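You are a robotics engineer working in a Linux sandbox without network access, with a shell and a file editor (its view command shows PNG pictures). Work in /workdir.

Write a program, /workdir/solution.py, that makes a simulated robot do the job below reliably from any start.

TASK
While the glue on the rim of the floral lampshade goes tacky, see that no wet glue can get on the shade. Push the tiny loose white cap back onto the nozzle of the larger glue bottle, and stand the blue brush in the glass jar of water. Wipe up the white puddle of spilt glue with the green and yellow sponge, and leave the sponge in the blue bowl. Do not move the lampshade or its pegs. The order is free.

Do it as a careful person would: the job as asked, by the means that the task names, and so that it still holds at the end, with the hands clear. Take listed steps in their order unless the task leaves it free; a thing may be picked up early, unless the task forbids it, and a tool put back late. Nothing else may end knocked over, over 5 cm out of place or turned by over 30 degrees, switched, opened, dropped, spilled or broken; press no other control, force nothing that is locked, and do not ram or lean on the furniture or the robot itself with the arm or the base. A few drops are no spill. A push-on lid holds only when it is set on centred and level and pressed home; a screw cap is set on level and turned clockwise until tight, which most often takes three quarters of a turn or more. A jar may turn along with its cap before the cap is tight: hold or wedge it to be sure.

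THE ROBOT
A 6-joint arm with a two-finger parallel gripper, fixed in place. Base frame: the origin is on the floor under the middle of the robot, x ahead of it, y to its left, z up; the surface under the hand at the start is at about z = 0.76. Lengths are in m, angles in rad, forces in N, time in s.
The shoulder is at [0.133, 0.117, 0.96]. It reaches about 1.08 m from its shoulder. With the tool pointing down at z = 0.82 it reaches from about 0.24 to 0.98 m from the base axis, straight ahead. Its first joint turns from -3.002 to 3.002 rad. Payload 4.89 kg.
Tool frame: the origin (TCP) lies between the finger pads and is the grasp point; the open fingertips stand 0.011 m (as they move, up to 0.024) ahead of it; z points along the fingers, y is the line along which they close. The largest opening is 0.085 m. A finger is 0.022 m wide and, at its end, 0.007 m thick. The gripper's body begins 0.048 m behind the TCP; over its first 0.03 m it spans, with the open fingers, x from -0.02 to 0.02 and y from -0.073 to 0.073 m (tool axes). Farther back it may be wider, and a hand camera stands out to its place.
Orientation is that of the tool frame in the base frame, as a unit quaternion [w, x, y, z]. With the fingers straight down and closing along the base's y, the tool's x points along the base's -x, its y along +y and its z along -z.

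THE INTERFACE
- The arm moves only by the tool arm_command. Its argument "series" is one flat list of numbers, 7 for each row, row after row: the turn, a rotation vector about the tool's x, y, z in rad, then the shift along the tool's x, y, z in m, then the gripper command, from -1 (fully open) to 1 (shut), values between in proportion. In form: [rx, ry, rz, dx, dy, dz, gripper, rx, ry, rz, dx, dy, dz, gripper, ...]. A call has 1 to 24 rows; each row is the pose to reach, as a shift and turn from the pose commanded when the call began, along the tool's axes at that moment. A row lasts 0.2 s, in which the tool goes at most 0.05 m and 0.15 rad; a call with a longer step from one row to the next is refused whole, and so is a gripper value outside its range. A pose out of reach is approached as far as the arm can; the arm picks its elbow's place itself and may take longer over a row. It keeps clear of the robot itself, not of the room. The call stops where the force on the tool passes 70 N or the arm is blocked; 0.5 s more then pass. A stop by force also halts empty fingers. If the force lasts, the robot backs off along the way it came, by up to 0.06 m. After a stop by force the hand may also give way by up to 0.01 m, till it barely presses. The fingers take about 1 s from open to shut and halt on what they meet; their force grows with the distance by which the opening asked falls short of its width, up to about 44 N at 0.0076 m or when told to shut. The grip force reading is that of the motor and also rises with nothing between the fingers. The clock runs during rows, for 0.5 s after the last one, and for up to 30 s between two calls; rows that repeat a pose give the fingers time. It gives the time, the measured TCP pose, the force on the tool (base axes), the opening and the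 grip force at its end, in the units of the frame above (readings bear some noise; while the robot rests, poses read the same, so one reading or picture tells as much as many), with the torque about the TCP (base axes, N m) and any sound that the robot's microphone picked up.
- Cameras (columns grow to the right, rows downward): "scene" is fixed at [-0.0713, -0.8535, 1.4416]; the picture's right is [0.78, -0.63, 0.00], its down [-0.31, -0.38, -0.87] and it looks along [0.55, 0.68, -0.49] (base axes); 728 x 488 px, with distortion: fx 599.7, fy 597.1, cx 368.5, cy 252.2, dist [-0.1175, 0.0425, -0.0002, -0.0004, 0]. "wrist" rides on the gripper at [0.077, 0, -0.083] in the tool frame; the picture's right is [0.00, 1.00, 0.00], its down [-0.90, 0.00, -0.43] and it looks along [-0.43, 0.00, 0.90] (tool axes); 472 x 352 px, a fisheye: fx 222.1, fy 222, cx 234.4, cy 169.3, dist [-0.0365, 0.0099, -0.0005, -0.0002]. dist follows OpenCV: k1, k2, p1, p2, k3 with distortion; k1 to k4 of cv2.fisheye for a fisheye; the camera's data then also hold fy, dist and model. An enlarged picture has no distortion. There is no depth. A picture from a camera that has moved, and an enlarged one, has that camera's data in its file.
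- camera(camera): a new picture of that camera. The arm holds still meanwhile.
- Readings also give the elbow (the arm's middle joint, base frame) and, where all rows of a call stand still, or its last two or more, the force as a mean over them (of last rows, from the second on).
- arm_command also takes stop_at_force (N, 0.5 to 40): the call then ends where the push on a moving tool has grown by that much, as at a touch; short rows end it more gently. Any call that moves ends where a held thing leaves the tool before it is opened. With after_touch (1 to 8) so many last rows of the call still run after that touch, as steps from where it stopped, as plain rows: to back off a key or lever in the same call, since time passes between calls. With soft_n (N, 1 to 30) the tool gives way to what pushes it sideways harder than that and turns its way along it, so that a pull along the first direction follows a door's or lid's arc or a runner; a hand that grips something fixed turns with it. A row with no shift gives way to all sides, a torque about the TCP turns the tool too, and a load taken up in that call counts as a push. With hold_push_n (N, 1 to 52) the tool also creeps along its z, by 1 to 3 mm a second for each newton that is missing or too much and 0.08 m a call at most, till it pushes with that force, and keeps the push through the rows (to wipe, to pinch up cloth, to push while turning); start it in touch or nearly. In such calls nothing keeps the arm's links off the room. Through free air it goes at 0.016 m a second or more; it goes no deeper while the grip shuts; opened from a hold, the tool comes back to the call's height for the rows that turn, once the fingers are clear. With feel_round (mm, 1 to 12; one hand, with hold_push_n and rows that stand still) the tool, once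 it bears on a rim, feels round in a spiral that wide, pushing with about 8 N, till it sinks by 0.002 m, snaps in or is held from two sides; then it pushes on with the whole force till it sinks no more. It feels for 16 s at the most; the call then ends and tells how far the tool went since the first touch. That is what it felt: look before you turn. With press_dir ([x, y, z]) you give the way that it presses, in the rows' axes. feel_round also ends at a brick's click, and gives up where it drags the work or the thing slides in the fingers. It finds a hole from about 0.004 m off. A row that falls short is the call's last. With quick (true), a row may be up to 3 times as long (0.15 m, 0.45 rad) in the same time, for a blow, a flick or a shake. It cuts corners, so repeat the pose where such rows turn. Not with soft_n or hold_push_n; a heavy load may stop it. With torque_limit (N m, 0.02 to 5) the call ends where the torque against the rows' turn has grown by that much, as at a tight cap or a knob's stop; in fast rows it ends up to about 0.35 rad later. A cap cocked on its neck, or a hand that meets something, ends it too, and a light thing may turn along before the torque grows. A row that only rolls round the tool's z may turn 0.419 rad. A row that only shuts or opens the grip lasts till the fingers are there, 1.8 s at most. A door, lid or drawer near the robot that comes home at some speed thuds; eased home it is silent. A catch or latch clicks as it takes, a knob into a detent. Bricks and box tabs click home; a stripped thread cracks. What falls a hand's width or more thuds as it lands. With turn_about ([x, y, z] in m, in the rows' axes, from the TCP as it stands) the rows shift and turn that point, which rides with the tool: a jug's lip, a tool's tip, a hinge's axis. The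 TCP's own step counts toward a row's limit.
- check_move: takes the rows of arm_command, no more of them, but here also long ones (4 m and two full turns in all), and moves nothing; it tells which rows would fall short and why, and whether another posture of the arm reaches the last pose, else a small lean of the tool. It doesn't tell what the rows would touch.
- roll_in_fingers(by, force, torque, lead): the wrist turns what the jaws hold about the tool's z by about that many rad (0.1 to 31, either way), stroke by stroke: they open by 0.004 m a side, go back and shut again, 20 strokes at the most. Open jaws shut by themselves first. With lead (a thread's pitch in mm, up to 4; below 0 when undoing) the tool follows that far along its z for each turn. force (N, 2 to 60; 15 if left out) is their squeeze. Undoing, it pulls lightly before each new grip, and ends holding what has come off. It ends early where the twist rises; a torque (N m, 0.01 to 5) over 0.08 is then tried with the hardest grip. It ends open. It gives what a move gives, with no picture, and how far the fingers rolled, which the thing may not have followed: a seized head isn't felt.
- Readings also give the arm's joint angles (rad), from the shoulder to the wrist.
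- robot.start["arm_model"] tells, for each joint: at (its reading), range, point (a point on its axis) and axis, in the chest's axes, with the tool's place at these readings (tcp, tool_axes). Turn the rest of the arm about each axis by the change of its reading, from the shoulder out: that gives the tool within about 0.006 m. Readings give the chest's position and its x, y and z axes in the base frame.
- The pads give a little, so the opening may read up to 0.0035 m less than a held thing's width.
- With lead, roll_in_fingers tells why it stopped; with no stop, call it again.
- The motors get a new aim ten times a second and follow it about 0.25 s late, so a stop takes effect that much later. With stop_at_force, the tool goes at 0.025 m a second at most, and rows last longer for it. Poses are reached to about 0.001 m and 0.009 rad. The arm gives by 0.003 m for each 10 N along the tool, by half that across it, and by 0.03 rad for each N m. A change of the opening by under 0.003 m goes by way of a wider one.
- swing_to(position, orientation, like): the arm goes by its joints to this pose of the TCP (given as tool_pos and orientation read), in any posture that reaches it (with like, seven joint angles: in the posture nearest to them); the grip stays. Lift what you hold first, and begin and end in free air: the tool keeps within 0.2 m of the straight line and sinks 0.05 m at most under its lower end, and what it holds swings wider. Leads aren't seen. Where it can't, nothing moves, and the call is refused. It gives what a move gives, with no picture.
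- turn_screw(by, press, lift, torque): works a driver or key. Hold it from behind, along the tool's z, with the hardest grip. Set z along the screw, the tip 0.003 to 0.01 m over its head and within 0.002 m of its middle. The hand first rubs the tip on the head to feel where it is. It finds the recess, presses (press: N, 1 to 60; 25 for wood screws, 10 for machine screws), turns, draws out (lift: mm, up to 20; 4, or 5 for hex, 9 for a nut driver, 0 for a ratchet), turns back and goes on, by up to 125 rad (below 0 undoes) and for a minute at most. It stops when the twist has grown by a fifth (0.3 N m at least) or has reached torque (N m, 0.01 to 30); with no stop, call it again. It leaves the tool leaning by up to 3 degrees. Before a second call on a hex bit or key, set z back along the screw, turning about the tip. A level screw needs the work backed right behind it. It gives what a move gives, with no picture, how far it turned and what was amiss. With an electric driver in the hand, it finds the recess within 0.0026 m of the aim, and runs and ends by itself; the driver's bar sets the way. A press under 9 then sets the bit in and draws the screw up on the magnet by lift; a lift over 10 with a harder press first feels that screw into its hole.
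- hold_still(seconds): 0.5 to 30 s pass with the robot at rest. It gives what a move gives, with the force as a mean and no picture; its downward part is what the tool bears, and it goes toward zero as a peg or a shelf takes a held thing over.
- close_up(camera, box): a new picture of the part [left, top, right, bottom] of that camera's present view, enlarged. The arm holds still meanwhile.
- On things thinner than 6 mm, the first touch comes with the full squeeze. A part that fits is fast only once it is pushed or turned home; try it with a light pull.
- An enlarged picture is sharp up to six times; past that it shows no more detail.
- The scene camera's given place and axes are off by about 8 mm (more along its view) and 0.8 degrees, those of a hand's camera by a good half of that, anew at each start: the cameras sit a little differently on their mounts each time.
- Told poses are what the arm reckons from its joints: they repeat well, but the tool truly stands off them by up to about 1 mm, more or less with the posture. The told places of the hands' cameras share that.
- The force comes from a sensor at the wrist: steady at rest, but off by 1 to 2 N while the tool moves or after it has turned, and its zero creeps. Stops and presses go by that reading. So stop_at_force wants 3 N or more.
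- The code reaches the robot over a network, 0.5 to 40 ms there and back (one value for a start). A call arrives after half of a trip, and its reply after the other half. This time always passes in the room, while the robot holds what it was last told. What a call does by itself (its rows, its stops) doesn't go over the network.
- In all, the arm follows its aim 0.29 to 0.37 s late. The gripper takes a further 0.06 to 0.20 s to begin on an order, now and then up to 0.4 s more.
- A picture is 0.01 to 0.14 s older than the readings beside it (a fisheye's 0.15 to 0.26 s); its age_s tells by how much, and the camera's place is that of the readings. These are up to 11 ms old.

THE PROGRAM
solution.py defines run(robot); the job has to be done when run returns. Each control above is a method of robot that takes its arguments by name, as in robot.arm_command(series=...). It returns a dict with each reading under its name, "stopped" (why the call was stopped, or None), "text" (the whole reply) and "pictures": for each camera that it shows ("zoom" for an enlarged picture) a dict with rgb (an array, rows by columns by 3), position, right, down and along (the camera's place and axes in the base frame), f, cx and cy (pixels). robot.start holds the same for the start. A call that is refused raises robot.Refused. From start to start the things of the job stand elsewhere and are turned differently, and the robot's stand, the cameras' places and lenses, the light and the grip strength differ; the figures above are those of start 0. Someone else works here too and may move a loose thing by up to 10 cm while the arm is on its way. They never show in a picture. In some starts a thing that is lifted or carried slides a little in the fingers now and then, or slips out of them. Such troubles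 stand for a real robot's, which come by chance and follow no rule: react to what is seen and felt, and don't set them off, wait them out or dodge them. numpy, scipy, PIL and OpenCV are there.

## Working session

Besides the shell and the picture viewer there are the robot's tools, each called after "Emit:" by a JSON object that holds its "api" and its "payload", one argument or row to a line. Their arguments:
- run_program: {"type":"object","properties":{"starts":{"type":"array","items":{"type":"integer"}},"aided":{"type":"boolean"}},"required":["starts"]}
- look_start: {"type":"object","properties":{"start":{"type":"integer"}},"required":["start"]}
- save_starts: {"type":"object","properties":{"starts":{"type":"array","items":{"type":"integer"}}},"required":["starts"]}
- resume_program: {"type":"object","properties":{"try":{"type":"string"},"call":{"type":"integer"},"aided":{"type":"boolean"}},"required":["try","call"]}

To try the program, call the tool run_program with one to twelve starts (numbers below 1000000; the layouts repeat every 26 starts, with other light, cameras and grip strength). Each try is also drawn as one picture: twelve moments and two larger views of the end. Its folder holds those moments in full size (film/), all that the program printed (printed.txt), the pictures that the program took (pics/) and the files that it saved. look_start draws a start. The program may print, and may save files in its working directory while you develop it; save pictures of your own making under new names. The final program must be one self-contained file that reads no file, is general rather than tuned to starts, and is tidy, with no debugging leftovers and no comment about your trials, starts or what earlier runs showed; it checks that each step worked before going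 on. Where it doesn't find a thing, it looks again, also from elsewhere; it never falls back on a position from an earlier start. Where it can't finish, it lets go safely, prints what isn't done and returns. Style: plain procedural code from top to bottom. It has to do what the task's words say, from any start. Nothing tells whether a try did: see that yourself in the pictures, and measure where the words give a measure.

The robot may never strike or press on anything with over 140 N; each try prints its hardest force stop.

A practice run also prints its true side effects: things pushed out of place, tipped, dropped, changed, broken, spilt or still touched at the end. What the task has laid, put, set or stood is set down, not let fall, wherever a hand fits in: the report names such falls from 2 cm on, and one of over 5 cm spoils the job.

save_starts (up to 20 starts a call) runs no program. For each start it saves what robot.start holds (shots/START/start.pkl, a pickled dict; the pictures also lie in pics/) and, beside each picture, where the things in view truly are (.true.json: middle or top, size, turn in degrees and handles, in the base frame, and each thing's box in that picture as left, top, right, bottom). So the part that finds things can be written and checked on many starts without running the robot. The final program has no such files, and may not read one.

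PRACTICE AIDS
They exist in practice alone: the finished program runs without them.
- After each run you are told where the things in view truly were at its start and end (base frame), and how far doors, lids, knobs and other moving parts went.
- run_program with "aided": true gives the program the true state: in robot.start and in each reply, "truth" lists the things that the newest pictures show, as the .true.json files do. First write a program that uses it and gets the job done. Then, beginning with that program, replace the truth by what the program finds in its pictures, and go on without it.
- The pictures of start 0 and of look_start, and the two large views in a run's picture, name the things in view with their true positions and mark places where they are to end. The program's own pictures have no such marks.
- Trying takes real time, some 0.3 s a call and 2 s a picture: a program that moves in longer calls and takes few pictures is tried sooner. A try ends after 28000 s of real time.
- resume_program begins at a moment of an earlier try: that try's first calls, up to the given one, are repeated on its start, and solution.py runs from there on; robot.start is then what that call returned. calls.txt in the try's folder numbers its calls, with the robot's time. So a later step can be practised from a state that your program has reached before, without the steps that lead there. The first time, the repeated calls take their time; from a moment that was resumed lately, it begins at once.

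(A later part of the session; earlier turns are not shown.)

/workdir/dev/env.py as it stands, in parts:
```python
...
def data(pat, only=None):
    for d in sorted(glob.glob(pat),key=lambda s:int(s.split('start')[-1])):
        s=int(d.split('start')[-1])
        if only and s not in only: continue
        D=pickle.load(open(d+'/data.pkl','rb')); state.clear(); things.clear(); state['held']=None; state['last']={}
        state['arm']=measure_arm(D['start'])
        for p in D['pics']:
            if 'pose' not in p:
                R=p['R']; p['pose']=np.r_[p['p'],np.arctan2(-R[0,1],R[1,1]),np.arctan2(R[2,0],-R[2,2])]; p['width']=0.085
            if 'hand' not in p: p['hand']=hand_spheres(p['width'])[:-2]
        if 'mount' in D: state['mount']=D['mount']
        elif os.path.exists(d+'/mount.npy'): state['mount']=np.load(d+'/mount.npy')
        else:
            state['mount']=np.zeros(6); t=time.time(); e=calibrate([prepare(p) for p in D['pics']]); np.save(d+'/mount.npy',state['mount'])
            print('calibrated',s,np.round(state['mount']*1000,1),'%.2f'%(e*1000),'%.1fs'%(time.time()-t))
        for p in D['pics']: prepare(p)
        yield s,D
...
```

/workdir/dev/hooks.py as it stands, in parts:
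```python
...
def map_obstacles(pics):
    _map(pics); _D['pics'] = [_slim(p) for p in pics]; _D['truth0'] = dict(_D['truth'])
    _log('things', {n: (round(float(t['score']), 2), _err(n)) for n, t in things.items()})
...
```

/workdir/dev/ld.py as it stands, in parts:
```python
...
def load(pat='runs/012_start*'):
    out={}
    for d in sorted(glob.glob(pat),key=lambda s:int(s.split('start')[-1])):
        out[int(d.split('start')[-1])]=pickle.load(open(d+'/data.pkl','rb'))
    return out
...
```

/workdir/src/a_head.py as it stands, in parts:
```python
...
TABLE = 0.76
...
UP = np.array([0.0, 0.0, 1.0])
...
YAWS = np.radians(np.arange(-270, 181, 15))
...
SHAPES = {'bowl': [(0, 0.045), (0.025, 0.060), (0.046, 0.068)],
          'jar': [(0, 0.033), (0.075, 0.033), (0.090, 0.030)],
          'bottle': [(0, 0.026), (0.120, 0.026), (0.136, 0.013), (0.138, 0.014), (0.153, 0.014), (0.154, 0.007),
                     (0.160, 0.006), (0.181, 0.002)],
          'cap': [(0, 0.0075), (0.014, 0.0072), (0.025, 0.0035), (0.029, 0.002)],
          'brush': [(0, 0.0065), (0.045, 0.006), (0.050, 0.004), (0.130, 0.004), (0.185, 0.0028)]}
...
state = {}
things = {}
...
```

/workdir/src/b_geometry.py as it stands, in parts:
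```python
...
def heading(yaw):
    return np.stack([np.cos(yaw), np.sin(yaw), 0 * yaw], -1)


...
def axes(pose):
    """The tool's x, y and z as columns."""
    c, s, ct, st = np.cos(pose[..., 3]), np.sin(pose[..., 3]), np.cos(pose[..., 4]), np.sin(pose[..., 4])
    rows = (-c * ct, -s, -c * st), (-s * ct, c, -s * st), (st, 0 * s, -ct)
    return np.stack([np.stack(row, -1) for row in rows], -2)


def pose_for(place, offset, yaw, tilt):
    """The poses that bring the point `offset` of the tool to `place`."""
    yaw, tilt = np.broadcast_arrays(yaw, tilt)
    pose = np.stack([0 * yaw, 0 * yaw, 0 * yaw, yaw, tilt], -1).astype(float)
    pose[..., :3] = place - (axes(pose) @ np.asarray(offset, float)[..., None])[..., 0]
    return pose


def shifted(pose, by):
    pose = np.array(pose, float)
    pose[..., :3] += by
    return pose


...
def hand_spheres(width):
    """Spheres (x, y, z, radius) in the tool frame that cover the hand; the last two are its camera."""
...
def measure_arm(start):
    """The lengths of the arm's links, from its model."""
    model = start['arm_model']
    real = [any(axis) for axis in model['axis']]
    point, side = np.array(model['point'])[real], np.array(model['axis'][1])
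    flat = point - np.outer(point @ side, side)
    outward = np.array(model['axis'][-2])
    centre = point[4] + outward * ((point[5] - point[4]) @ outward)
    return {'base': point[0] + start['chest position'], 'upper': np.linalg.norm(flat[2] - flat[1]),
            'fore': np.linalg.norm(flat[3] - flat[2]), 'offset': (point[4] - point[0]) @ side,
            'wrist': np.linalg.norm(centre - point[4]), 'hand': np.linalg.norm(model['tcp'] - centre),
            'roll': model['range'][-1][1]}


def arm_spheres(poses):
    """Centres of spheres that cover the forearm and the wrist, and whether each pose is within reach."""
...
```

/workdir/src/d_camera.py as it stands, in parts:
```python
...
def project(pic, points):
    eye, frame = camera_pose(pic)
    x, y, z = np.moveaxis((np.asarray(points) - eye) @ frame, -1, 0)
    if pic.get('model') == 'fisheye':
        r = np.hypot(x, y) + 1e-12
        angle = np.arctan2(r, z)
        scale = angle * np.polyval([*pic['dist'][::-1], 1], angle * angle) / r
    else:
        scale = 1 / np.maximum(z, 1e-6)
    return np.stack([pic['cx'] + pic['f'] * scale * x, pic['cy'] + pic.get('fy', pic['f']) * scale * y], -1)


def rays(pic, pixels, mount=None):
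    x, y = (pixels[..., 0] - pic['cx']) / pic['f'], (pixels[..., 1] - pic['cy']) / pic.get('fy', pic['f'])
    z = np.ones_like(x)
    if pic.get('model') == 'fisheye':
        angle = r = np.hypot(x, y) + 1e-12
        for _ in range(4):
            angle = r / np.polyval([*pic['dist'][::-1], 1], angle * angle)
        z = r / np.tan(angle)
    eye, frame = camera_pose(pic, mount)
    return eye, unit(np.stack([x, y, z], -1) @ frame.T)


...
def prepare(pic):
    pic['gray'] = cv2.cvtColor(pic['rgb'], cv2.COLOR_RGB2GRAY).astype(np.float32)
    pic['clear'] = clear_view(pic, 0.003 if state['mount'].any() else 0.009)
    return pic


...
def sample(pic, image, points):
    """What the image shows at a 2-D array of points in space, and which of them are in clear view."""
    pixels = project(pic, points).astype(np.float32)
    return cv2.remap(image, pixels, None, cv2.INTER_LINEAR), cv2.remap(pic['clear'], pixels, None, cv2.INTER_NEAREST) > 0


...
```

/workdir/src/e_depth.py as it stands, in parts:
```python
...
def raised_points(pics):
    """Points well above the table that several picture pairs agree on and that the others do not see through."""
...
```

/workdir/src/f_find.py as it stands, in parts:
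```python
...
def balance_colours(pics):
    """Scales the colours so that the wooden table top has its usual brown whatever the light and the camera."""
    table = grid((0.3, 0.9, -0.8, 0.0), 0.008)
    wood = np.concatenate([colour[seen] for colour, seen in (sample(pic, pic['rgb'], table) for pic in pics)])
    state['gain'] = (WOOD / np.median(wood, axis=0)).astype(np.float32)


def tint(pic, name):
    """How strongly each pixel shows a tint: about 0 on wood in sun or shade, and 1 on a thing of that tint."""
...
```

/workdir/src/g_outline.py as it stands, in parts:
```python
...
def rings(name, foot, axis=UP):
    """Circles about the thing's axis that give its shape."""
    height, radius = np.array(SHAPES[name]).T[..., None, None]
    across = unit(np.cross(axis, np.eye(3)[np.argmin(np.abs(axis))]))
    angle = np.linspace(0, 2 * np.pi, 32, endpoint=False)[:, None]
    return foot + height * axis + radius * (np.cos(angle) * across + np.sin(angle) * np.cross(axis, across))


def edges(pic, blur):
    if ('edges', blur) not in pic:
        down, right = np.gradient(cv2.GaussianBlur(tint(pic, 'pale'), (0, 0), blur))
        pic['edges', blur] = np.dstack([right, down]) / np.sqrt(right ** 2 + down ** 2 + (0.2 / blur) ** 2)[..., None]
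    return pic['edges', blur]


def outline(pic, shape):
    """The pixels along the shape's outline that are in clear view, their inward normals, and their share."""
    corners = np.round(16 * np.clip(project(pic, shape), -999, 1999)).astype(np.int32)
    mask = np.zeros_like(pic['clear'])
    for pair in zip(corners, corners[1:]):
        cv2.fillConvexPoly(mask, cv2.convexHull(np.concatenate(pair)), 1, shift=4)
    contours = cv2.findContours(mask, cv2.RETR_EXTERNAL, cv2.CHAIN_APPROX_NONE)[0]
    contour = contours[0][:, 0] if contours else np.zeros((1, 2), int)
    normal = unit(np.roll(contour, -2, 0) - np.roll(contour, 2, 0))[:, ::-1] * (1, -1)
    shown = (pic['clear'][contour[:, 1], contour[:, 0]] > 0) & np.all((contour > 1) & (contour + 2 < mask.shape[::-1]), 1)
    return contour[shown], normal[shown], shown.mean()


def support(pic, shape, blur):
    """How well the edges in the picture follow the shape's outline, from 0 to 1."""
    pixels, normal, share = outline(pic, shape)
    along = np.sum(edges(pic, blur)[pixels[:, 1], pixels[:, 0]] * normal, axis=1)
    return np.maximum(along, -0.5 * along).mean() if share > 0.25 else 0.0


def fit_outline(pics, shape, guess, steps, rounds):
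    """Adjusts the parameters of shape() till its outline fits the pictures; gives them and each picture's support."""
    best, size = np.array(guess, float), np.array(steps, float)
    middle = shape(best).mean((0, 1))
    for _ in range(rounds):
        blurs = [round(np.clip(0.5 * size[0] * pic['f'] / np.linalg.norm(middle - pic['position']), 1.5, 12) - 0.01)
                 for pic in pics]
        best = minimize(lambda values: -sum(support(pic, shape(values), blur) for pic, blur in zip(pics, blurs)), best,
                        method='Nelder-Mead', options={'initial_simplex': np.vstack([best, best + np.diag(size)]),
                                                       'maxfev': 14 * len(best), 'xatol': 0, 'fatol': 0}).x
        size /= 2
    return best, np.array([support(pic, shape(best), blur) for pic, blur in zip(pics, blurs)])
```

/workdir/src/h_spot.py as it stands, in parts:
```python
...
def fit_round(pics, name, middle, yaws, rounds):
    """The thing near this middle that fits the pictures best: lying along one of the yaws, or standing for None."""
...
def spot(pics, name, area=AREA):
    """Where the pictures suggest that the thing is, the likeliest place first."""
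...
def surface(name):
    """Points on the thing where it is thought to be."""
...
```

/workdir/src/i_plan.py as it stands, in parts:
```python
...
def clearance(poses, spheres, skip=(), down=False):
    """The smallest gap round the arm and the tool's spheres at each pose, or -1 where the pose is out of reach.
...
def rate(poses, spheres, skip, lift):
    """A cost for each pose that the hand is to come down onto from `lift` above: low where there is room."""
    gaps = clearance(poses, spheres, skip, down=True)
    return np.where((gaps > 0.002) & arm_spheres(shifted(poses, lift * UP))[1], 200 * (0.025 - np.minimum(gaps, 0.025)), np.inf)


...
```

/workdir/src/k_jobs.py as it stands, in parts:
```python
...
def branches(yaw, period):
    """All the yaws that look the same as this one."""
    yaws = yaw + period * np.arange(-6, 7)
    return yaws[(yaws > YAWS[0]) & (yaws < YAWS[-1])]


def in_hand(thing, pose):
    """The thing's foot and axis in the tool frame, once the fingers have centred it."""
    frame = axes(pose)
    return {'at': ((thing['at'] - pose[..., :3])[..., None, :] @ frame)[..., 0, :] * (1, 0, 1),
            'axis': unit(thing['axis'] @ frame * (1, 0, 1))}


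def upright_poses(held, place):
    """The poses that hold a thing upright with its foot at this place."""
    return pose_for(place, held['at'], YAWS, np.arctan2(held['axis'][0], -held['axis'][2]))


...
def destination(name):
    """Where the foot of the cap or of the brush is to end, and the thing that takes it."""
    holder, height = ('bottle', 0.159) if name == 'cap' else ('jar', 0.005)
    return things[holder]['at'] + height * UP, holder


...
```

View /workdir/dev/m.png

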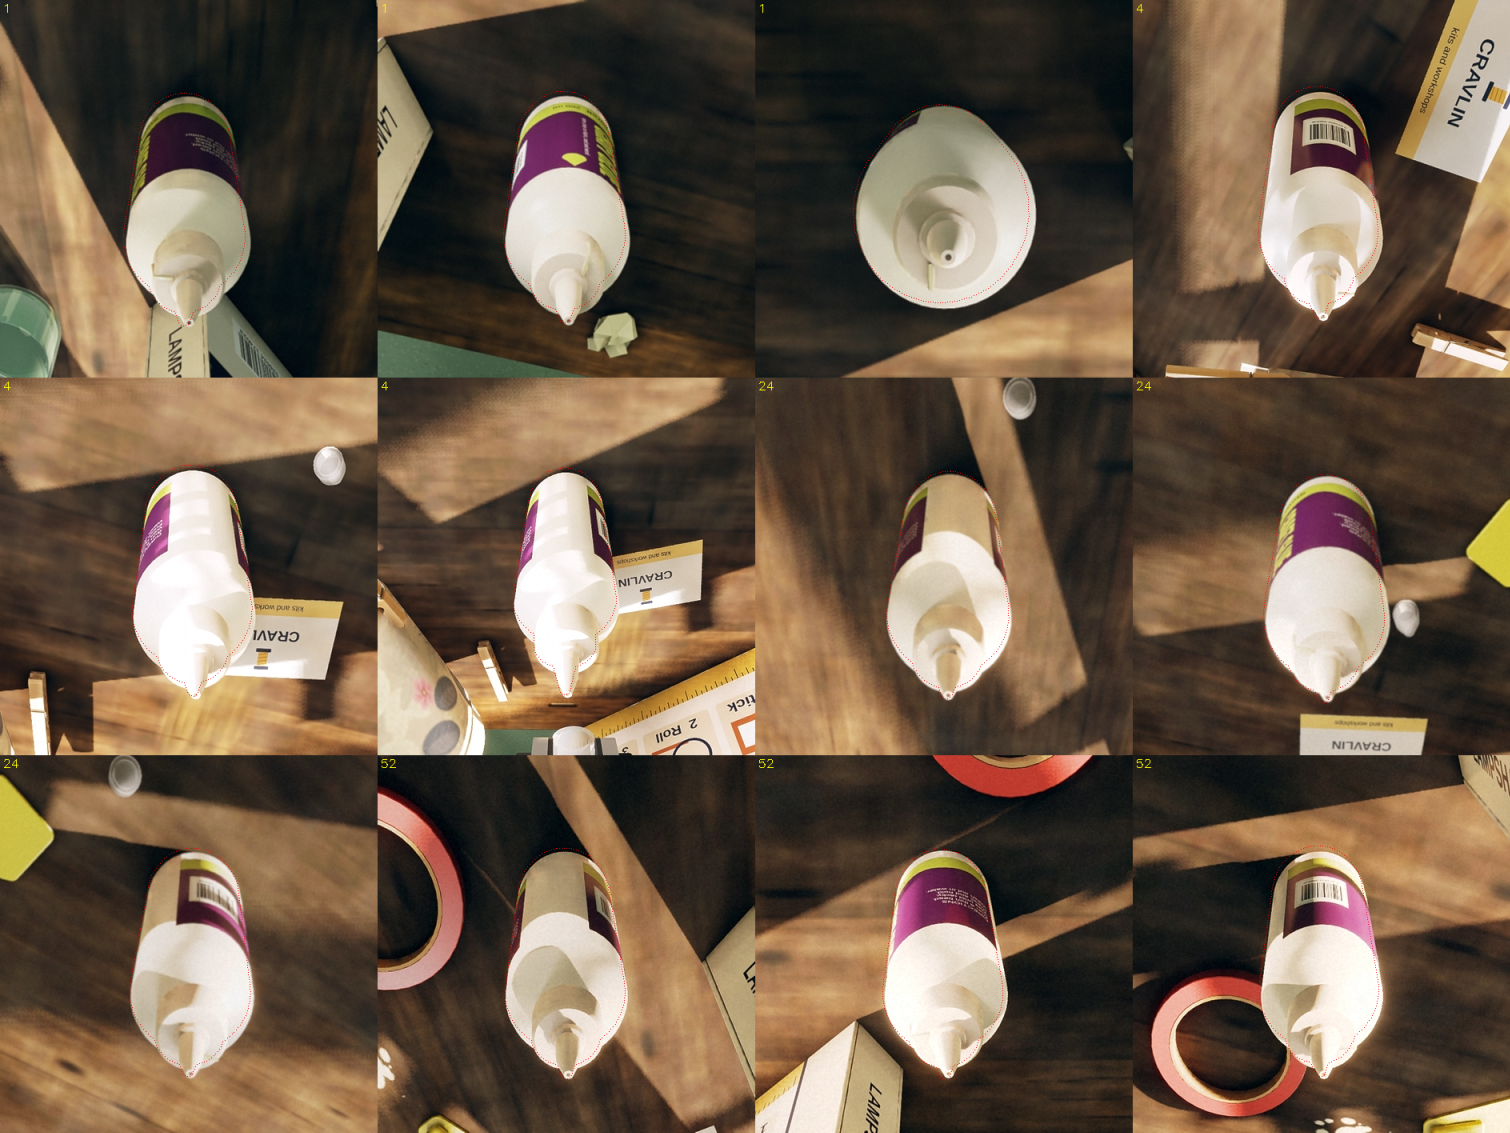

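```bash
cd /workdir && python3 - <<'E'
exec(open('/dev/stdin').read()) if False else None
E
cat > dev/edit.py <<'E'
def sub(path, old, new, count=1):
    s=open(path).read(); assert old in s, (path, old[:60]); open(path,'w').write(s.replace(old,new,count))
def between(path, start, end, new):
    s=open(path).read(); i=s.index(start); j=s.index(end,i+1) if end else len(s); open(path,'w').write(s[:i]+new+s[j:])
E
python3 - <<'E'
exec(open('dev/edit.py').read())
between('src/g_outline.py','def edges','def outline','''def edges(pic, blur):
    """As complex numbers: the way in which each pixel grows paler, and the doubled angle of its change in colour."""
    if ('edges', blur) not in pic:
        image = np.dstack([tint(pic, 'pale'), np.sqrt(pic['rgb'] * state['gain']) / 6])
        down, right = np.gradient(cv2.GaussianBlur(image, (0, 0), blur), axis=(0, 1))
        slope, faint = right + 1j * down, (0.2 / blur) ** 2
        pic['edges', blur] = np.dstack([slope[..., 0] / np.sqrt(np.abs(slope[..., 0]) ** 2 + faint),
                                        np.sum(slope ** 2, 2) / (np.sum(np.abs(slope) ** 2, 2) + faint)])
    return pic['edges', blur]


''')
between('src/g_outline.py','def support','def fit_outline','''def support(pic, shape, blur):
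    """How well the edges in the picture follow the shape's outline, from 0 to 1."""
    pixels, normal, share = outline(pic, shape)
    paler, changing = (edges(pic, blur)[pixels[:, 1], pixels[:, 0]] * (normal @ (1, -1j))[:, None] ** (1, 2)).real.T
    return np.mean(np.maximum(paler, -0.5 * paler) + changing) / 2 if share > 0.25 else 0.0


''')
E
cat > dev/bench.py <<'E'
exec(open('dev/env.py').read())
TN={'bowl': 'water bowl', 'jar': 'brush jar', 'bottle': 'large glue bottle', 'cap': 'nozzle cap', 'sponge': 'sponge', 'brush': 'glue brush'}
def records(pat,name):
  for s,D in data(pat):
    state['gain']=D['gain']
    for r in D['records']:
        if r['name']!=name or TN[name] not in r['truth']: continue
        t=r['truth'][TN[name]]; c=np.array(t['centre']); b=r['before']
        mid=b['at']+SHAPES[name][-1][0]/2*b['axis']
        yield s,[prepare(dict(z)) for z in r['zooms']],b,c,np.linalg.norm(mid[:2]-c[:2])<0.012,t
if __name__=='__main__':
  for name in sys.argv[2:]:
    good=[];bad=[];errs=[]
    for s,zooms,b,c,near,t in records(sys.argv[1],name):
        mid=b['at']+SHAPES[name][-1][0]/2*b['axis']
        f=fit_round(zooms,name,mid,[None if b['axis'][2]>0.5 else np.arctan2(b['axis'][1],b['axis'][0])],5)
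        e=((f['at']+SHAPES[name][-1][0]/2*f['axis']-c)[:2]*1000).round(1).tolist()
        (good if near else bad).append(round(float(f['fits'].min()),2))
        if near: errs.append('%d:%s'%(s,e))
    print(name,'good',good,'bad',bad); print(' ',*errs)
E
python3 dev/bench.py 'runs/01[56]_start*' bottle cap jar bowl brush
```

```text
bottle good [0.42, 0.58, 0.24, 0.17, 0.32, 0.25, 0.34, 0.37, 0.57, 0.26, 0.37, 0.39, 0.31, 0.41, 0.47] bad [-0.0, 0.04, 0.06, 0.1, -0.0, 0.13]
  0:[-1.2, 1.4] 0:[-1.9, 1.6] 1:[1.7, 1.2] 1:[1.3, -1.7] 1:[1.8, 0.8] 1:[1.6, 1.0] 1:[2.0, 0.9] 4:[1.8, 0.7] 4:[2.9, 0.7] 24:[0.4, 1.2] 24:[1.2, -0.1] 24:[-0.4, -5.0] 52:[0.9, 0.7] 52:[1.3, -1.0] 52:[0.7, -1.7]
cap good [0.77, 0.79, 0.55, 0.73] bad []
  0:[-0.9, 1.0] 4:[1.7, 1.0] 24:[0.7, -0.9] 52:[1.0, 0.0]
jar good [0.73, 0.63, 0.44, 0.78] bad []
  0:[0.7, 1.9] 1:[1.4, -0.9] 4:[-0.0, 1.4] 52:[-0.3, 1.3]
bowl good [0.89, 0.88, 0.87, 0.87] bad []
  0:[0.8, 1.8] 1:[1.5, -0.3] 24:[1.0, -0.1] 52:[0.5, -0.4]
brush good [0.82, 0.77, 0.59, 0.76, 0.75, 0.63, 0.83, 0.81] bad [0.24, 0.13]
  0:[5.0, -1.2] 1:[0.9, -2.1] 1:[0.5, -0.8] 1:[0.5, -2.6] 4:[2.4, -2.2] 4:[0.0, -0.6] 4:[2.8, -2.4] 52:[1.3, 1.1]
```

```bash
cd /workdir && cat > dev/prof.py <<'E'
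__name__='x'; exec(open('dev/bench.py').read())
name=sys.argv[2]
R=[]
for s,zooms,b,c,near,t in records(sys.argv[1],name):
    if not near: continue
    mid=b['at']+SHAPES[name][-1][0]/2*b['axis']; yaw=None if b['axis'][2]>0.5 else np.arctan2(b['axis'][1],b['axis'][0])
    for z in zooms: R.append(dict(s=s,z=z,mid=mid,yaw=yaw,mount=state['mount'].copy(),gain=state['gain'],c=c))
R=R[::max(1,len(R)//18)]
def use(r): state['mount']=r['mount']; state['gain']=r['gain']
exec(sys.argv[3]) if len(sys.argv)>3 else None
def place():
    for r in R:
        use(r); r['f']=fit_round([r['z']],name,r['mid'],[r['yaw']],5); r['mid']=r['f']['at']+SHAPES[name][-1][0]/2*r['f']['axis']
    return np.mean([r['f']['fits'][0] for r in R])
def total(P,blur):
    SHAPES[name]=P; v=0
    for r in R: use(r); v+=support(r['z'],rings(name,r['f']['at'],r['f']['axis']),blur)
    return v/len(R)
print('start',place())
P=np.array(SHAPES[name],float)
for step,blur in ((0.002,3),(0.001,2),(0.0005,2),(0.0003,2)):
    best=total(P,blur)
    for rep in range(2):
      for i in range(len(P)):
        for j in (0,1):
            if j==0 and i in (0,len(P)-1): continue
            for sg in (1,-1):
                while True:
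                    Q=P.copy(); Q[i,j]+=sg*step*(1 if j else 1.5)
                    if np.any(np.diff(Q[:,0])<0) or Q[i,1]<0.0005: break
                    v=total(Q,blur)
                    if v>best+1e-3: best,P=v,Q
                    else: break
    SHAPES[name]=P; print(step,round(best,3),round(place(),3))
print([tuple(p) for p in P.round(4).tolist()])
print([(r['s'],round(float(r['f']['fits'][0]),2),((r['mid']-r['c'])[:2]*1000).round(1).tolist()) for r in R])
ims=[]
for r in R[::max(1,len(R)//4)][:4]:
    use(r); z=r['z']; px,_,_=outline(z,rings(name,r['f']['at'],r['f']['axis']))
    im=cv2.resize(z['rgb'],None,fx=2,fy=2,interpolation=cv2.INTER_CUBIC); im[2*px[:,1],2*px[:,0]]=(255,0,0); im[2*px[:,1]+1,2*px[:,0]+1]=(255,0,0)
    x0,y0=np.maximum(2*px.min(0)-20,0); x1,y1=2*px.max(0)+20; ims.append(im[y0:y1,x0:x1])
sheet(ims,4,'dev/m.png')
E
time python3 dev/prof.py 'runs/01[56]_start*' bottle "SHAPES[name]=[(0,0.024),(0.004,0.026),(0.118,0.026),(0.126,0.0235),(0.136,0.014),(0.138,0.0145),(0.153,0.0145),(0.154,0.007),(0.160,0.006),(0.181,0.002)]"
```

```text
start 0.5111683163587539
0.002 0.739 0.68
0.001 0.752 0.68
0.0005 0.774 0.744
0.0003 0.778 0.744
[(0.0, 0.024), (0.0055, 0.0265), (0.124, 0.0265), (0.126, 0.0255), (0.136, 0.014), (0.138, 0.0145), (0.1538, 0.0145), (0.154, 0.007), (0.16, 0.008), (0.181, 0.002)]
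[(0, 0.86, [1.3, 1.8]), (0, 0.85, [-0.8, 0.4]), (0, 0.82, [-1.2, 0.9]), (1, 0.62, [1.7, -0.8]), (1, 0.78, [1.0, 1.6]), (1, 0.77, [-0.6, -1.4]), (1, 0.63, [1.8, -0.4]), (1, 0.7, [1.4, -1.0]), (1, 0.75, [1.3, 1.5]), (1, 0.77, [1.0, 1.5]), (1, 0.62, [1.6, -0.7]), (1, 0.71, [1.7, -0.9]), (1, 0.75, [1.5, 1.4]), (4, 0.79, [2.2, -0.6]), (4, 0.78, [1.4, 1.3]), (4, 0.76, [1.9, 1.0]), (24, 0.65, [0.4, -0.6]), (24, 0.73, [-0.5, 1.7]), (24, 0.81, [-0.4, -1.4]), (24, 0.75, [0.5, 0.3]), (24, 0.6, [0.7, -0.6]), (52, 0.7, [0.4, -0.8]), (52, 0.87, [-0.1, 1.3]), (52, 0.86, [-1.0, -1.7]), (52, 0.72, [0.5, -0.3]), (52, 0.69, [1.0, -0.7])]
real	0m32.806s
user	0m30.391s
sys	0m11.488s
```

View /workdir/dev/m.png

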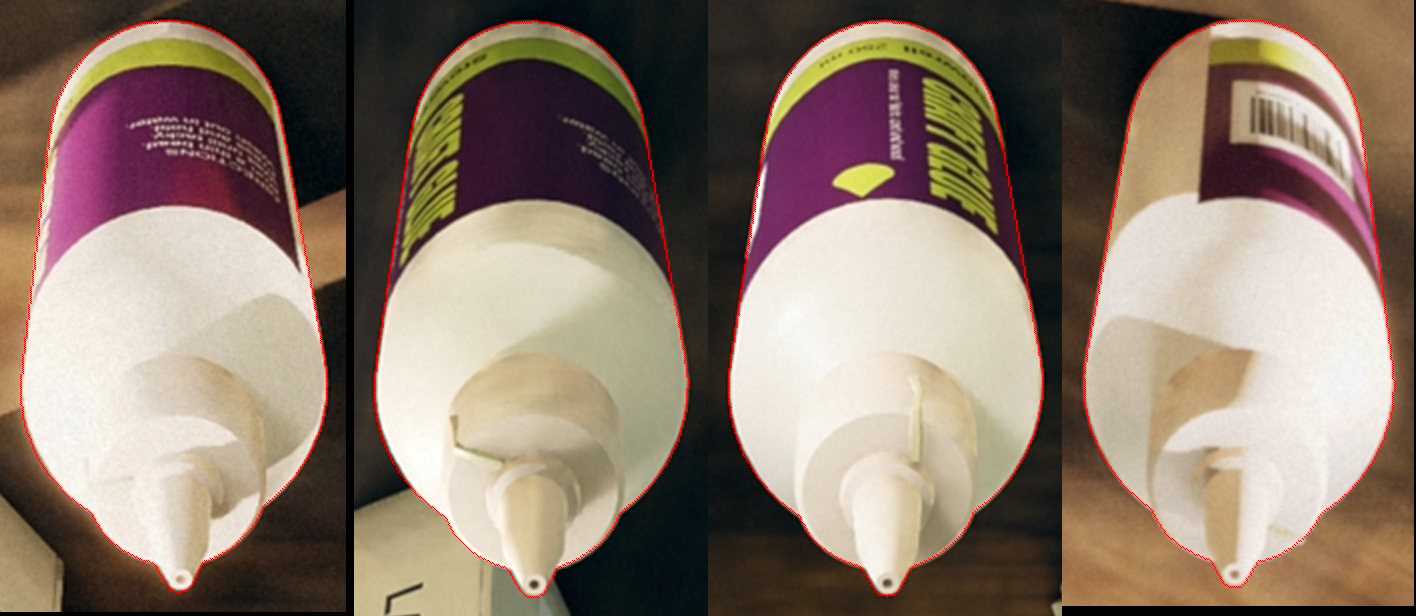

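```bash
cd /workdir && python3 - <<'E'
exec(open('dev/edit.py').read())
between('src/a_head.py',"          'bottle': [(0, 0.026)","          'cap': [(0, 0.0075)","""          'bottle': [(0, 0.024), (0.0055, 0.0265), (0.124, 0.0265), (0.136, 0.014), (0.138, 0.0145), (0.1535, 0.0145),
                     (0.154, 0.007), (0.160, 0.007), (0.181, 0.002)],
""")
E
cat > dev/t11.py <<'E'
__name__='x'; exec(open('dev/bench.py').read())
for s,D in data('runs/016_start*'):
    state['gain']=D['gain']; out=[]
    for z in D['zooms'][:8]:
        p=[q for q in D['photos'] if q['n']==z['n']-1][0]; prepare(p); z=prepare(dict(z))
        h,w=z['gray'].shape
        eye,ray=rays(z,np.stack(np.meshgrid(np.arange(w),np.arange(h)),-1).astype(float))
        g,_=sample(p,p['gray'],eye+ray); k=z['f']/p['f']
        a=cv2.GaussianBlur(z['gray'],(0,0),k*0.7); b=cv2.GaussianBlur(g,(0,0),1)
        try:
            _,W=cv2.findTransformECC(a,b,np.eye(2,3,dtype=np.float32),cv2.MOTION_AFFINE)
            out.append(((W@[w/2,h/2,1]-[w/2,h/2])/k).round(2).tolist()+[round(float(W[0,0]),3)])
        except Exception: pass
    print(s,out[:5])
for name in ('bottle','bowl','cap','jar'):
  out=[]
  for s,zooms,b,c,near,t in records('runs/01[56]_start*',name):
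    if not near: continue
    for z in zooms:
        f=fit_round([z],name,b['at'],[None],5); e=(f['at']-c)*(1,1,0)*1000; y=z['pose'][3]
        out.append('%d:%.1f,%.1f'%(s,e@heading(y),e@heading(y+np.pi/2)))
  print(name,'ahead,left',*out)
E
python3 dev/t11.py
```

```text
1 [[-0.52, -0.56, 1.0], [-0.09, 3.43, 1.0], [-0.39, -0.48, 1.0], [-0.41, -0.23, 1.0], [-0.74, -0.87, 1.001]]
4 [[-0.56, -0.67, 1.0], [-1.6, 3.3, 0.996], [-0.54, -0.69, 0.998], [-0.62, -0.74, 1.003], [-0.63, -0.45, 0.998]]
24 [[-0.63, -0.68, 0.998], [-0.03, 2.16, 0.997], [-0.43, -0.57, 1.0], [-0.37, -0.35, 1.0], [-0.64, -0.54, 1.008]]
52 [[-0.56, -0.69, 1.0], [-0.13, 2.27, 0.998], [-0.45, -0.46, 1.0], [-0.37, -0.25, 1.001], [-0.53, -0.57, 1.001]]
bottle ahead,left 0:1.3,1.8 0:0.7,0.7 0:1.4,1.0 1:0.9,1.7 1:1.4,1.3 1:0.6,1.4 1:0.9,1.7 1:0.7,1.6 1:1.3,1.5 1:1.3,1.1 1:0.8,1.6 1:0.6,1.8 1:1.6,1.4 4:1.7,1.6 4:1.7,0.9 4:2.0,1.0 24:0.7,0.5 24:-0.0,1.7 24:1.1,1.1 24:0.1,0.6 24:0.8,1.0 52:0.6,0.6 52:-0.2,1.3 52:1.7,1.4 52:0.5,0.3 52:0.9,0.8
bowl ahead,left 0:0.8,1.8 1:0.3,1.5 24:0.1,1.0 52:0.3,0.6
cap ahead,left 0:1.2,0.6 4:1.7,1.0 24:0.7,1.0 52:0.5,0.9
jar ahead,left 0:0.2,2.0 1:0.5,1.6 4:1.2,0.7 52:-0.6,1.2
```

```bash
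cd /workdir && python3 - <<'E'
exec(open('dev/edit.py').read())
sub('src/d_camera.py',"pic['cy'] + pic.get('fy', pic['f']) * scale * y], -1)","pic['cy'] + pic.get('fy', pic['f']) * scale * y], -1) - 0.5")
sub('src/d_camera.py',"x, y = (pixels[..., 0] - pic['cx']) / pic['f'], (pixels[..., 1] - pic['cy']) / pic.get('fy', pic['f'])","x, y = (pixels[..., 0] + 0.5 - pic['cx']) / pic['f'], (pixels[..., 1] + 0.5 - pic['cy']) / pic.get('fy', pic['f'])")
sub('dev/env.py',"if 'mount' in D: state['mount']=D['mount']","if 'mount' in D and int(d.split('/')[-1][:3])>16: state['mount']=D['mount']")
sub('dev/env.py',"mount.npy","mount2.npy",5)
E
sed -i 's/^for s,D in data(.runs\/016_start\*.):/for s,D in data("runs\/016_start*",(1,)):/' dev/t11.py; python3 dev/t11.py
```

```text
calibrated 1 [ -2.2  -5.9   8.3 -11.2 -13.   -8.4] 0.44 15.2s
1 [[-0.15, -0.19, 1.0], [0.31, 4.0, 0.998], [-0.13, -0.22, 1.0], [-0.15, 0.01, 1.001], [-0.34, -0.39, 1.0]]
calibrated 0 [ -4.8  -2.6 -11.5   5.6   3.5  -5.5] 0.52 17.6s
calibrated 4 [ -3.3  -3.4 -12.5   6.7   6.   -4.8] 0.40 16.5s
calibrated 24 [ 2.2  2.1 -2.5 -8.9  1.8 -6.4] 0.47 14.9s
calibrated 52 [-3.8 -2.7 -5.4 -5.1 -4.2  0. ] 0.46 15.6s
bottle ahead,left 0:0.6,1.2 0:-0.2,0.1 0:0.7,0.5 1:0.1,1.1 1:0.7,0.7 1:-0.2,0.8 1:0.1,1.2 1:-0.2,1.0 1:0.5,0.9 1:0.5,0.6 1:-0.1,1.0 1:-0.2,1.3 1:0.7,0.8 4:0.9,1.0 4:0.9,0.3 4:1.3,0.6 24:-0.1,-0.1 24:-0.7,1.2 24:0.3,0.4 24:-0.7,-0.0 24:-0.1,0.7 52:-0.1,0.0 52:-1.0,0.8 52:0.7,0.8 52:-0.3,-0.2 52:0.2,0.4
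bowl ahead,left 0:0.3,1.5 1:-0.2,1.4 24:-0.4,0.8 52:-0.2,0.3
cap ahead,left 0:0.4,0.2 4:0.6,0.6 24:-0.1,0.7 52:-0.3,0.5
jar ahead,left 0:-0.6,1.7 1:-0.3,1.3 4:-0.2,0.6 52:-1.4,0.8
```

```bash
cd /workdir && cat >> dev/env.py <<'E'
class Fake:
    class Refused(Exception): pass
    def check_move(s,series): return {}
def world(pat, only=None, fresh=False):
    for d in sorted(glob.glob(pat),key=lambda s:int(s.split('start')[-1])):
        if only and int(d.split('start')[-1]) not in only: continue
        for s,D in data(d):
            pics=D['pics']; balance_colours(pics)
            if os.path.exists(d+'/world.pkl') and not fresh:
                state['raised'],T=pickle.load(open(d+'/world.pkl','rb')); things.update(T)
            else:
                state['raised']=raised_points(pics)
                for name in ('bottle','jar','bowl','sponge','brush','cap','puddle'):
                    for g in spot(pics,name)[:1]: things[name]=g
                pickle.dump((state['raised'],dict(things)),open(d+'/world.pkl','wb'))
            map_obstacles(pics)
            state.update(pose=np.array([0.5,-0.4,1.1,0,0.]),opening=0.036,reply={'grip_width':0.036}); state['frame']=axes(state['pose'])
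            yield s,D
E
cat > dev/t12.py <<'E'
exec(open('dev/env.py').read())
np.set_printoptions(precision=3,suppress=True,linewidth=200)
for s,D in world('runs/016_start*',(4,24)):
    print(s,{k:v['at'][:2].round(3).tolist() for k,v in things.items()})
    if s==4:
        for tilt in (0,-0.1,-0.2,-0.3):
            poses=pose_for(things['bowl']['at']+0.036*UP,(0,0,0),YAWS,tilt)
            print(tilt,(clearance(poses,hand_spheres(0.07),['bowl'],True)*1000).astype(int).clip(-1,99),arm_spheres(shifted(poses,0.075*UP))[1].sum())
    if s==24:
        b=things['brush']; place=destination('brush')[0]; print(b['axis'])
        for yaw in branches(np.arctan2(*b['axis'][1::-1]),np.pi):
            for tilt in np.radians([-50,-40,-30,-20,10,20,30,40,50]):
                pose=pose_for(b['at']+0.128*b['axis'],(-0.009*np.sign(tilt),0,0.022),yaw,tilt); pose[2]=TABLE+0.001+0.024*np.cos(tilt)+0.011*abs(np.sin(tilt))
                g=clearance(pose[None],hand_spheres(0.036),['brush'],True)[0]
                ends=upright_poses(in_hand(b,pose),place); room=rate(ends,hand_spheres(0.03),['brush'],0.11)
                print(round(np.degrees(yaw)),round(np.degrees(tilt)),round(g,3),bool(arm_spheres(shifted(pose,0.07*UP)[None])[1][0]),'end tilt',round(np.degrees(ends[0,4])),room.min().round(2))
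E
python3 dev/t12.py; grep -n -A3 'stand_brush' runs/016_start24/log.txt | head -8 | cut -c1-200; grep -c check_move runs/016_start24/calls.txt; tail -12 runs/016_start24/calls.txt | cut -c1-200
```

```text
4 {'bottle': [0.748, -0.562], 'jar': [0.536, -0.331], 'bowl': [0.451, -0.838], 'sponge': [0.571, -0.53], 'brush': [0.463, -0.091], 'cap': [0.7, -0.501], 'puddle': [0.596, -0.655]}
0 [-1 -1 -1 -1 -1 -1 -1 -1 -1 -1 -1 -1 -1 -1 -1 -1 -1 -1 -1 -1 -1 -1 -1 -1 -1 -1 -1 -1 -1 -1 -1] 0
-0.1 [-1 -1 -1 -1 -1 -1 -1 -1 -1 -1 -1 -1 -1 -1 -1 -1 -1 -1 -1 -1 -1 -1 -1 -1 -1 -1 -1 -1 -1 -1 -1] 2
-0.2 [-1 -1 -1 -1 -1 -1 -1 -1 -1 -1 -1 -1 -1 -1 -1 -1 -1 -1 -1 -1 -1 -1 -1 -1 -1 -1 -1 -1 -1 -1 -1] 8
-0.3 [-1 -1 -1 -1 -1 -1 -1 -1 -1 -1 -1 -1 -1 -1 -1 -1 -1 -1 -1 -1 -1 -1 -1 -1 -1 -1 -1 -1 -1 -1 -1] 10
24 {'bottle': [0.614, -0.559], 'jar': [0.503, -0.302], 'bowl': [0.336, -0.79], 'sponge': [0.519, -0.529], 'brush': [0.32, -0.328], 'cap': [0.649, -0.501], 'puddle': [0.544, -0.654]}
[-0.152  0.988  0.   ]
-261 -50 -1.0 False end tilt -140 inf
-261 -40 -1.0 False end tilt -130 inf
-261 -30 -1.0 False end tilt -120 inf
-261 -20 -1.0 False end tilt -110 inf
-261 10 -1.0 False end tilt -80 0.0
-261 20 -1.0 False end tilt -70 0.0
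-261 30 -1.0 False end tilt -60 0.0
-261 40 -1.0 False end tilt -50 0.0
-261 50 -1.0 False end tilt -40 0.0
-81 -50 -1.0 False end tilt 40 0.0
-81 -40 -1.0 False end tilt 50 0.0
-81 -30 -1.0 False end tilt 60 0.0
-81 -20 -1.0 False end tilt 70 0.0
-81 10 0.03 True end tilt 100 0.0
-81 20 0.03 True end tilt 110 inf
-81 30 0.03 True end tilt 120 inf
-81 40 0.03 True end tilt 130 inf
-81 50 0.03 True end tilt 140 inf
99 -50 -1.0 False end tilt -140 inf
99 -40 -1.0 False end tilt -130 inf
99 -30 0.03 True end tilt -120 inf
99 -20 0.03 True end tilt -110 inf
99 10 -1.0 False end tilt -80 0.0
99 20 -1.0 False end tilt -70 0.0
99 30 -1.0 False end tilt -60 0.0
99 40 -1.0 False end tilt -50 0.0
99 50 -1.0 False end tilt -40 0.0
141: 258.6 > stand_brush
142- 258.6   #203 rows 1 [0.6165, -0.5548, 1.0066] F [-0.3, -0.2, -0.1] w 0.0357 gf 0.1  
143- 259.7 > choose 0.07
144- 259.7 > recover
--
146: 262.9 > stand_brush
147- 262.9 > choose 0.07
148- 262.9 > recover
17
201 258.6 s camera
202 258.6 s close_up
203 259.7 s arm_command
204 261.5 s hold_still
205 262.9 s arm_command
206 264.8 s hold_still
207 266.2 s arm_command
208 268.0 s hold_still
209 269.5 s arm_command
210 271.2 s hold_still
211 272.7 s arm_command
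212 276.4 s arm_command
```

```bash
cd /workdir && cat > dev/t12.py <<'E'
exec(open('dev/env.py').read())
np.set_printoptions(precision=3,suppress=True,linewidth=200)
for s,D in world('runs/016_start*',(4,)):
    print(state['arm'],D['start']['arm_model']['range'])
    b=things['bowl']['at']; F=state['fixed']; d=np.linalg.norm(F[:,:2]-b[:2],axis=1); print(F[np.argsort(d)[:5]],np.sort(d)[:5])
    for tilt in (0,-0.1,-0.3):
        poses=pose_for(b+0.036*UP,(0,0,0),YAWS,tilt)
        print(tilt,(clearance(poses,hand_spheres(0.07),['bowl'],True)*1000).astype(int))
import matplotlib; matplotlib.use('Agg'); import matplotlib.pyplot as plt
fig,ax=plt.subplots(2,2,figsize=(15,12))
for a,(s,D) in zip(ax.ravel(),world('runs/016_start*')):
    F=state['fixed']; F=F[np.argsort(F[:,2])]; C=state['clutter'].data
    a.scatter(C[:,1],C[:,0],s=1,c='0.8'); a.scatter(F[:,1],F[:,0],s=5,c=F[:,2],cmap='turbo',vmin=0.76,vmax=1.16)
    for n in things: P=surface(n); a.scatter(P[:,1],P[:,0],s=0.3,c='k')
    a.set_aspect('equal'); a.invert_yaxis(); a.set_title(s)
plt.tight_layout(); plt.savefig('dev/m.png',dpi=85)
E
python3 dev/t12.py
```

```text
{'base': array([0.06, 0.  , 0.96]), 'upper': np.float64(0.4250125764520705), 'fore': np.float64(0.3920876687498742), 'offset': np.float64(0.13401796), 'wrist': np.float64(0.09995917114342587), 'hand': np.float64(0.24205002497019226), 'roll': 3.05433} [[-2.96706, 2.96706], [-1.65806, 1.95477], [0.0, 0.0], [0.03491, 2.86234], [-1.15192, 4.76475], [-2.96706, 2.96706], [-3.05433, 3.05433]]
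[[ 0.456 -0.834  0.784]
 [ 0.456 -0.834  0.796]
 [ 0.456 -0.834  0.76 ]
 [ 0.456 -0.834  0.772]
 [ 0.462 -0.84   0.776]] [0.007 0.007 0.007 0.007 0.012]
0 [-1000 -1000 -1000 -1000 -1000 -1000 -1000 -1000 -1000 -1000 -1000 -1000 -1000 -1000 -1000 -1000 -1000 -1000 -1000 -1000 -1000 -1000 -1000 -1000 -1000 -1000 -1000 -1000 -1000 -1000 -1000]
-0.1 [-1000 -1000 -1000 -1000 -1000 -1000 -1000 -1000 -1000 -1000    -3    -3    -2    -3    -2    -2    -2    -3 -1000 -1000 -1000 -1000 -1000 -1000 -1000 -1000 -1000 -1000 -1000 -1000 -1000]
-0.3 [-1000 -1000 -1000 -1000 -1000 -1000 -1000 -1000 -1000    -3    -3    -1    -2    -2    -2    -2    -3    -3    -2 -1000 -1000 -1000 -1000 -1000 -1000 -1000 -1000 -1000 -1000 -1000 -1000]Traceback (most recent call last):
  File "/workdir/dev/t12.py", line 9, in <module>
    import matplotlib; matplotlib.use('Agg'); import matplotlib.pyplot as plt
    ^^^^^^^^^^^^^^^^^
ModuleNotFoundError: No module named 'matplotlib'
```

View /workdir/dev/m.png

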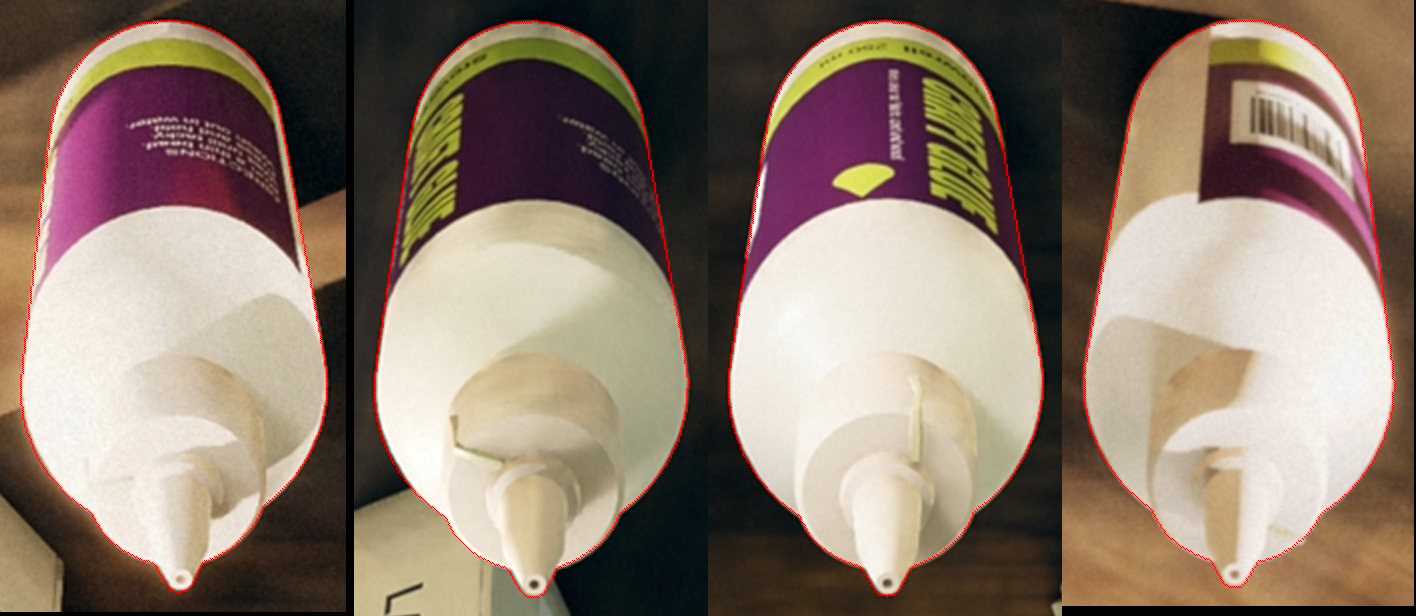

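```bash
cd /workdir && cat > dev/t13.py <<'E'
exec(open('dev/env.py').read())
ims=[]
for s,D in data('runs/016_start*',(4,24,52)):
    rec={tuple(z['position']) for r in D['records'] for z in r['zooms']}
    for z in D['zooms']:
        if tuple(z['position']) in rec or (z['held'] and z['held']['name']=='sponge'): continue
        im=z['rgb'].copy(); cv2.putText(im,'%d n%d'%(s,z['n']),(3,15),0,0.5,(255,255,0),1); ims.append(im)
for s,D in data('runs/016_start*',(4,52)):
    for p in D['photos'][-3:]:
        if p is D['photos'][-3] and s==4: continue
        im=p['rgb'].copy(); cv2.putText(im,'%d n%d'%(s,p['n']),(3,15),0,0.5,(255,255,0),1); ims.append(im)
sheet(ims,4,'dev/m.png',0.75)
E
python3 dev/t13.py
```

```text
(no output)
```

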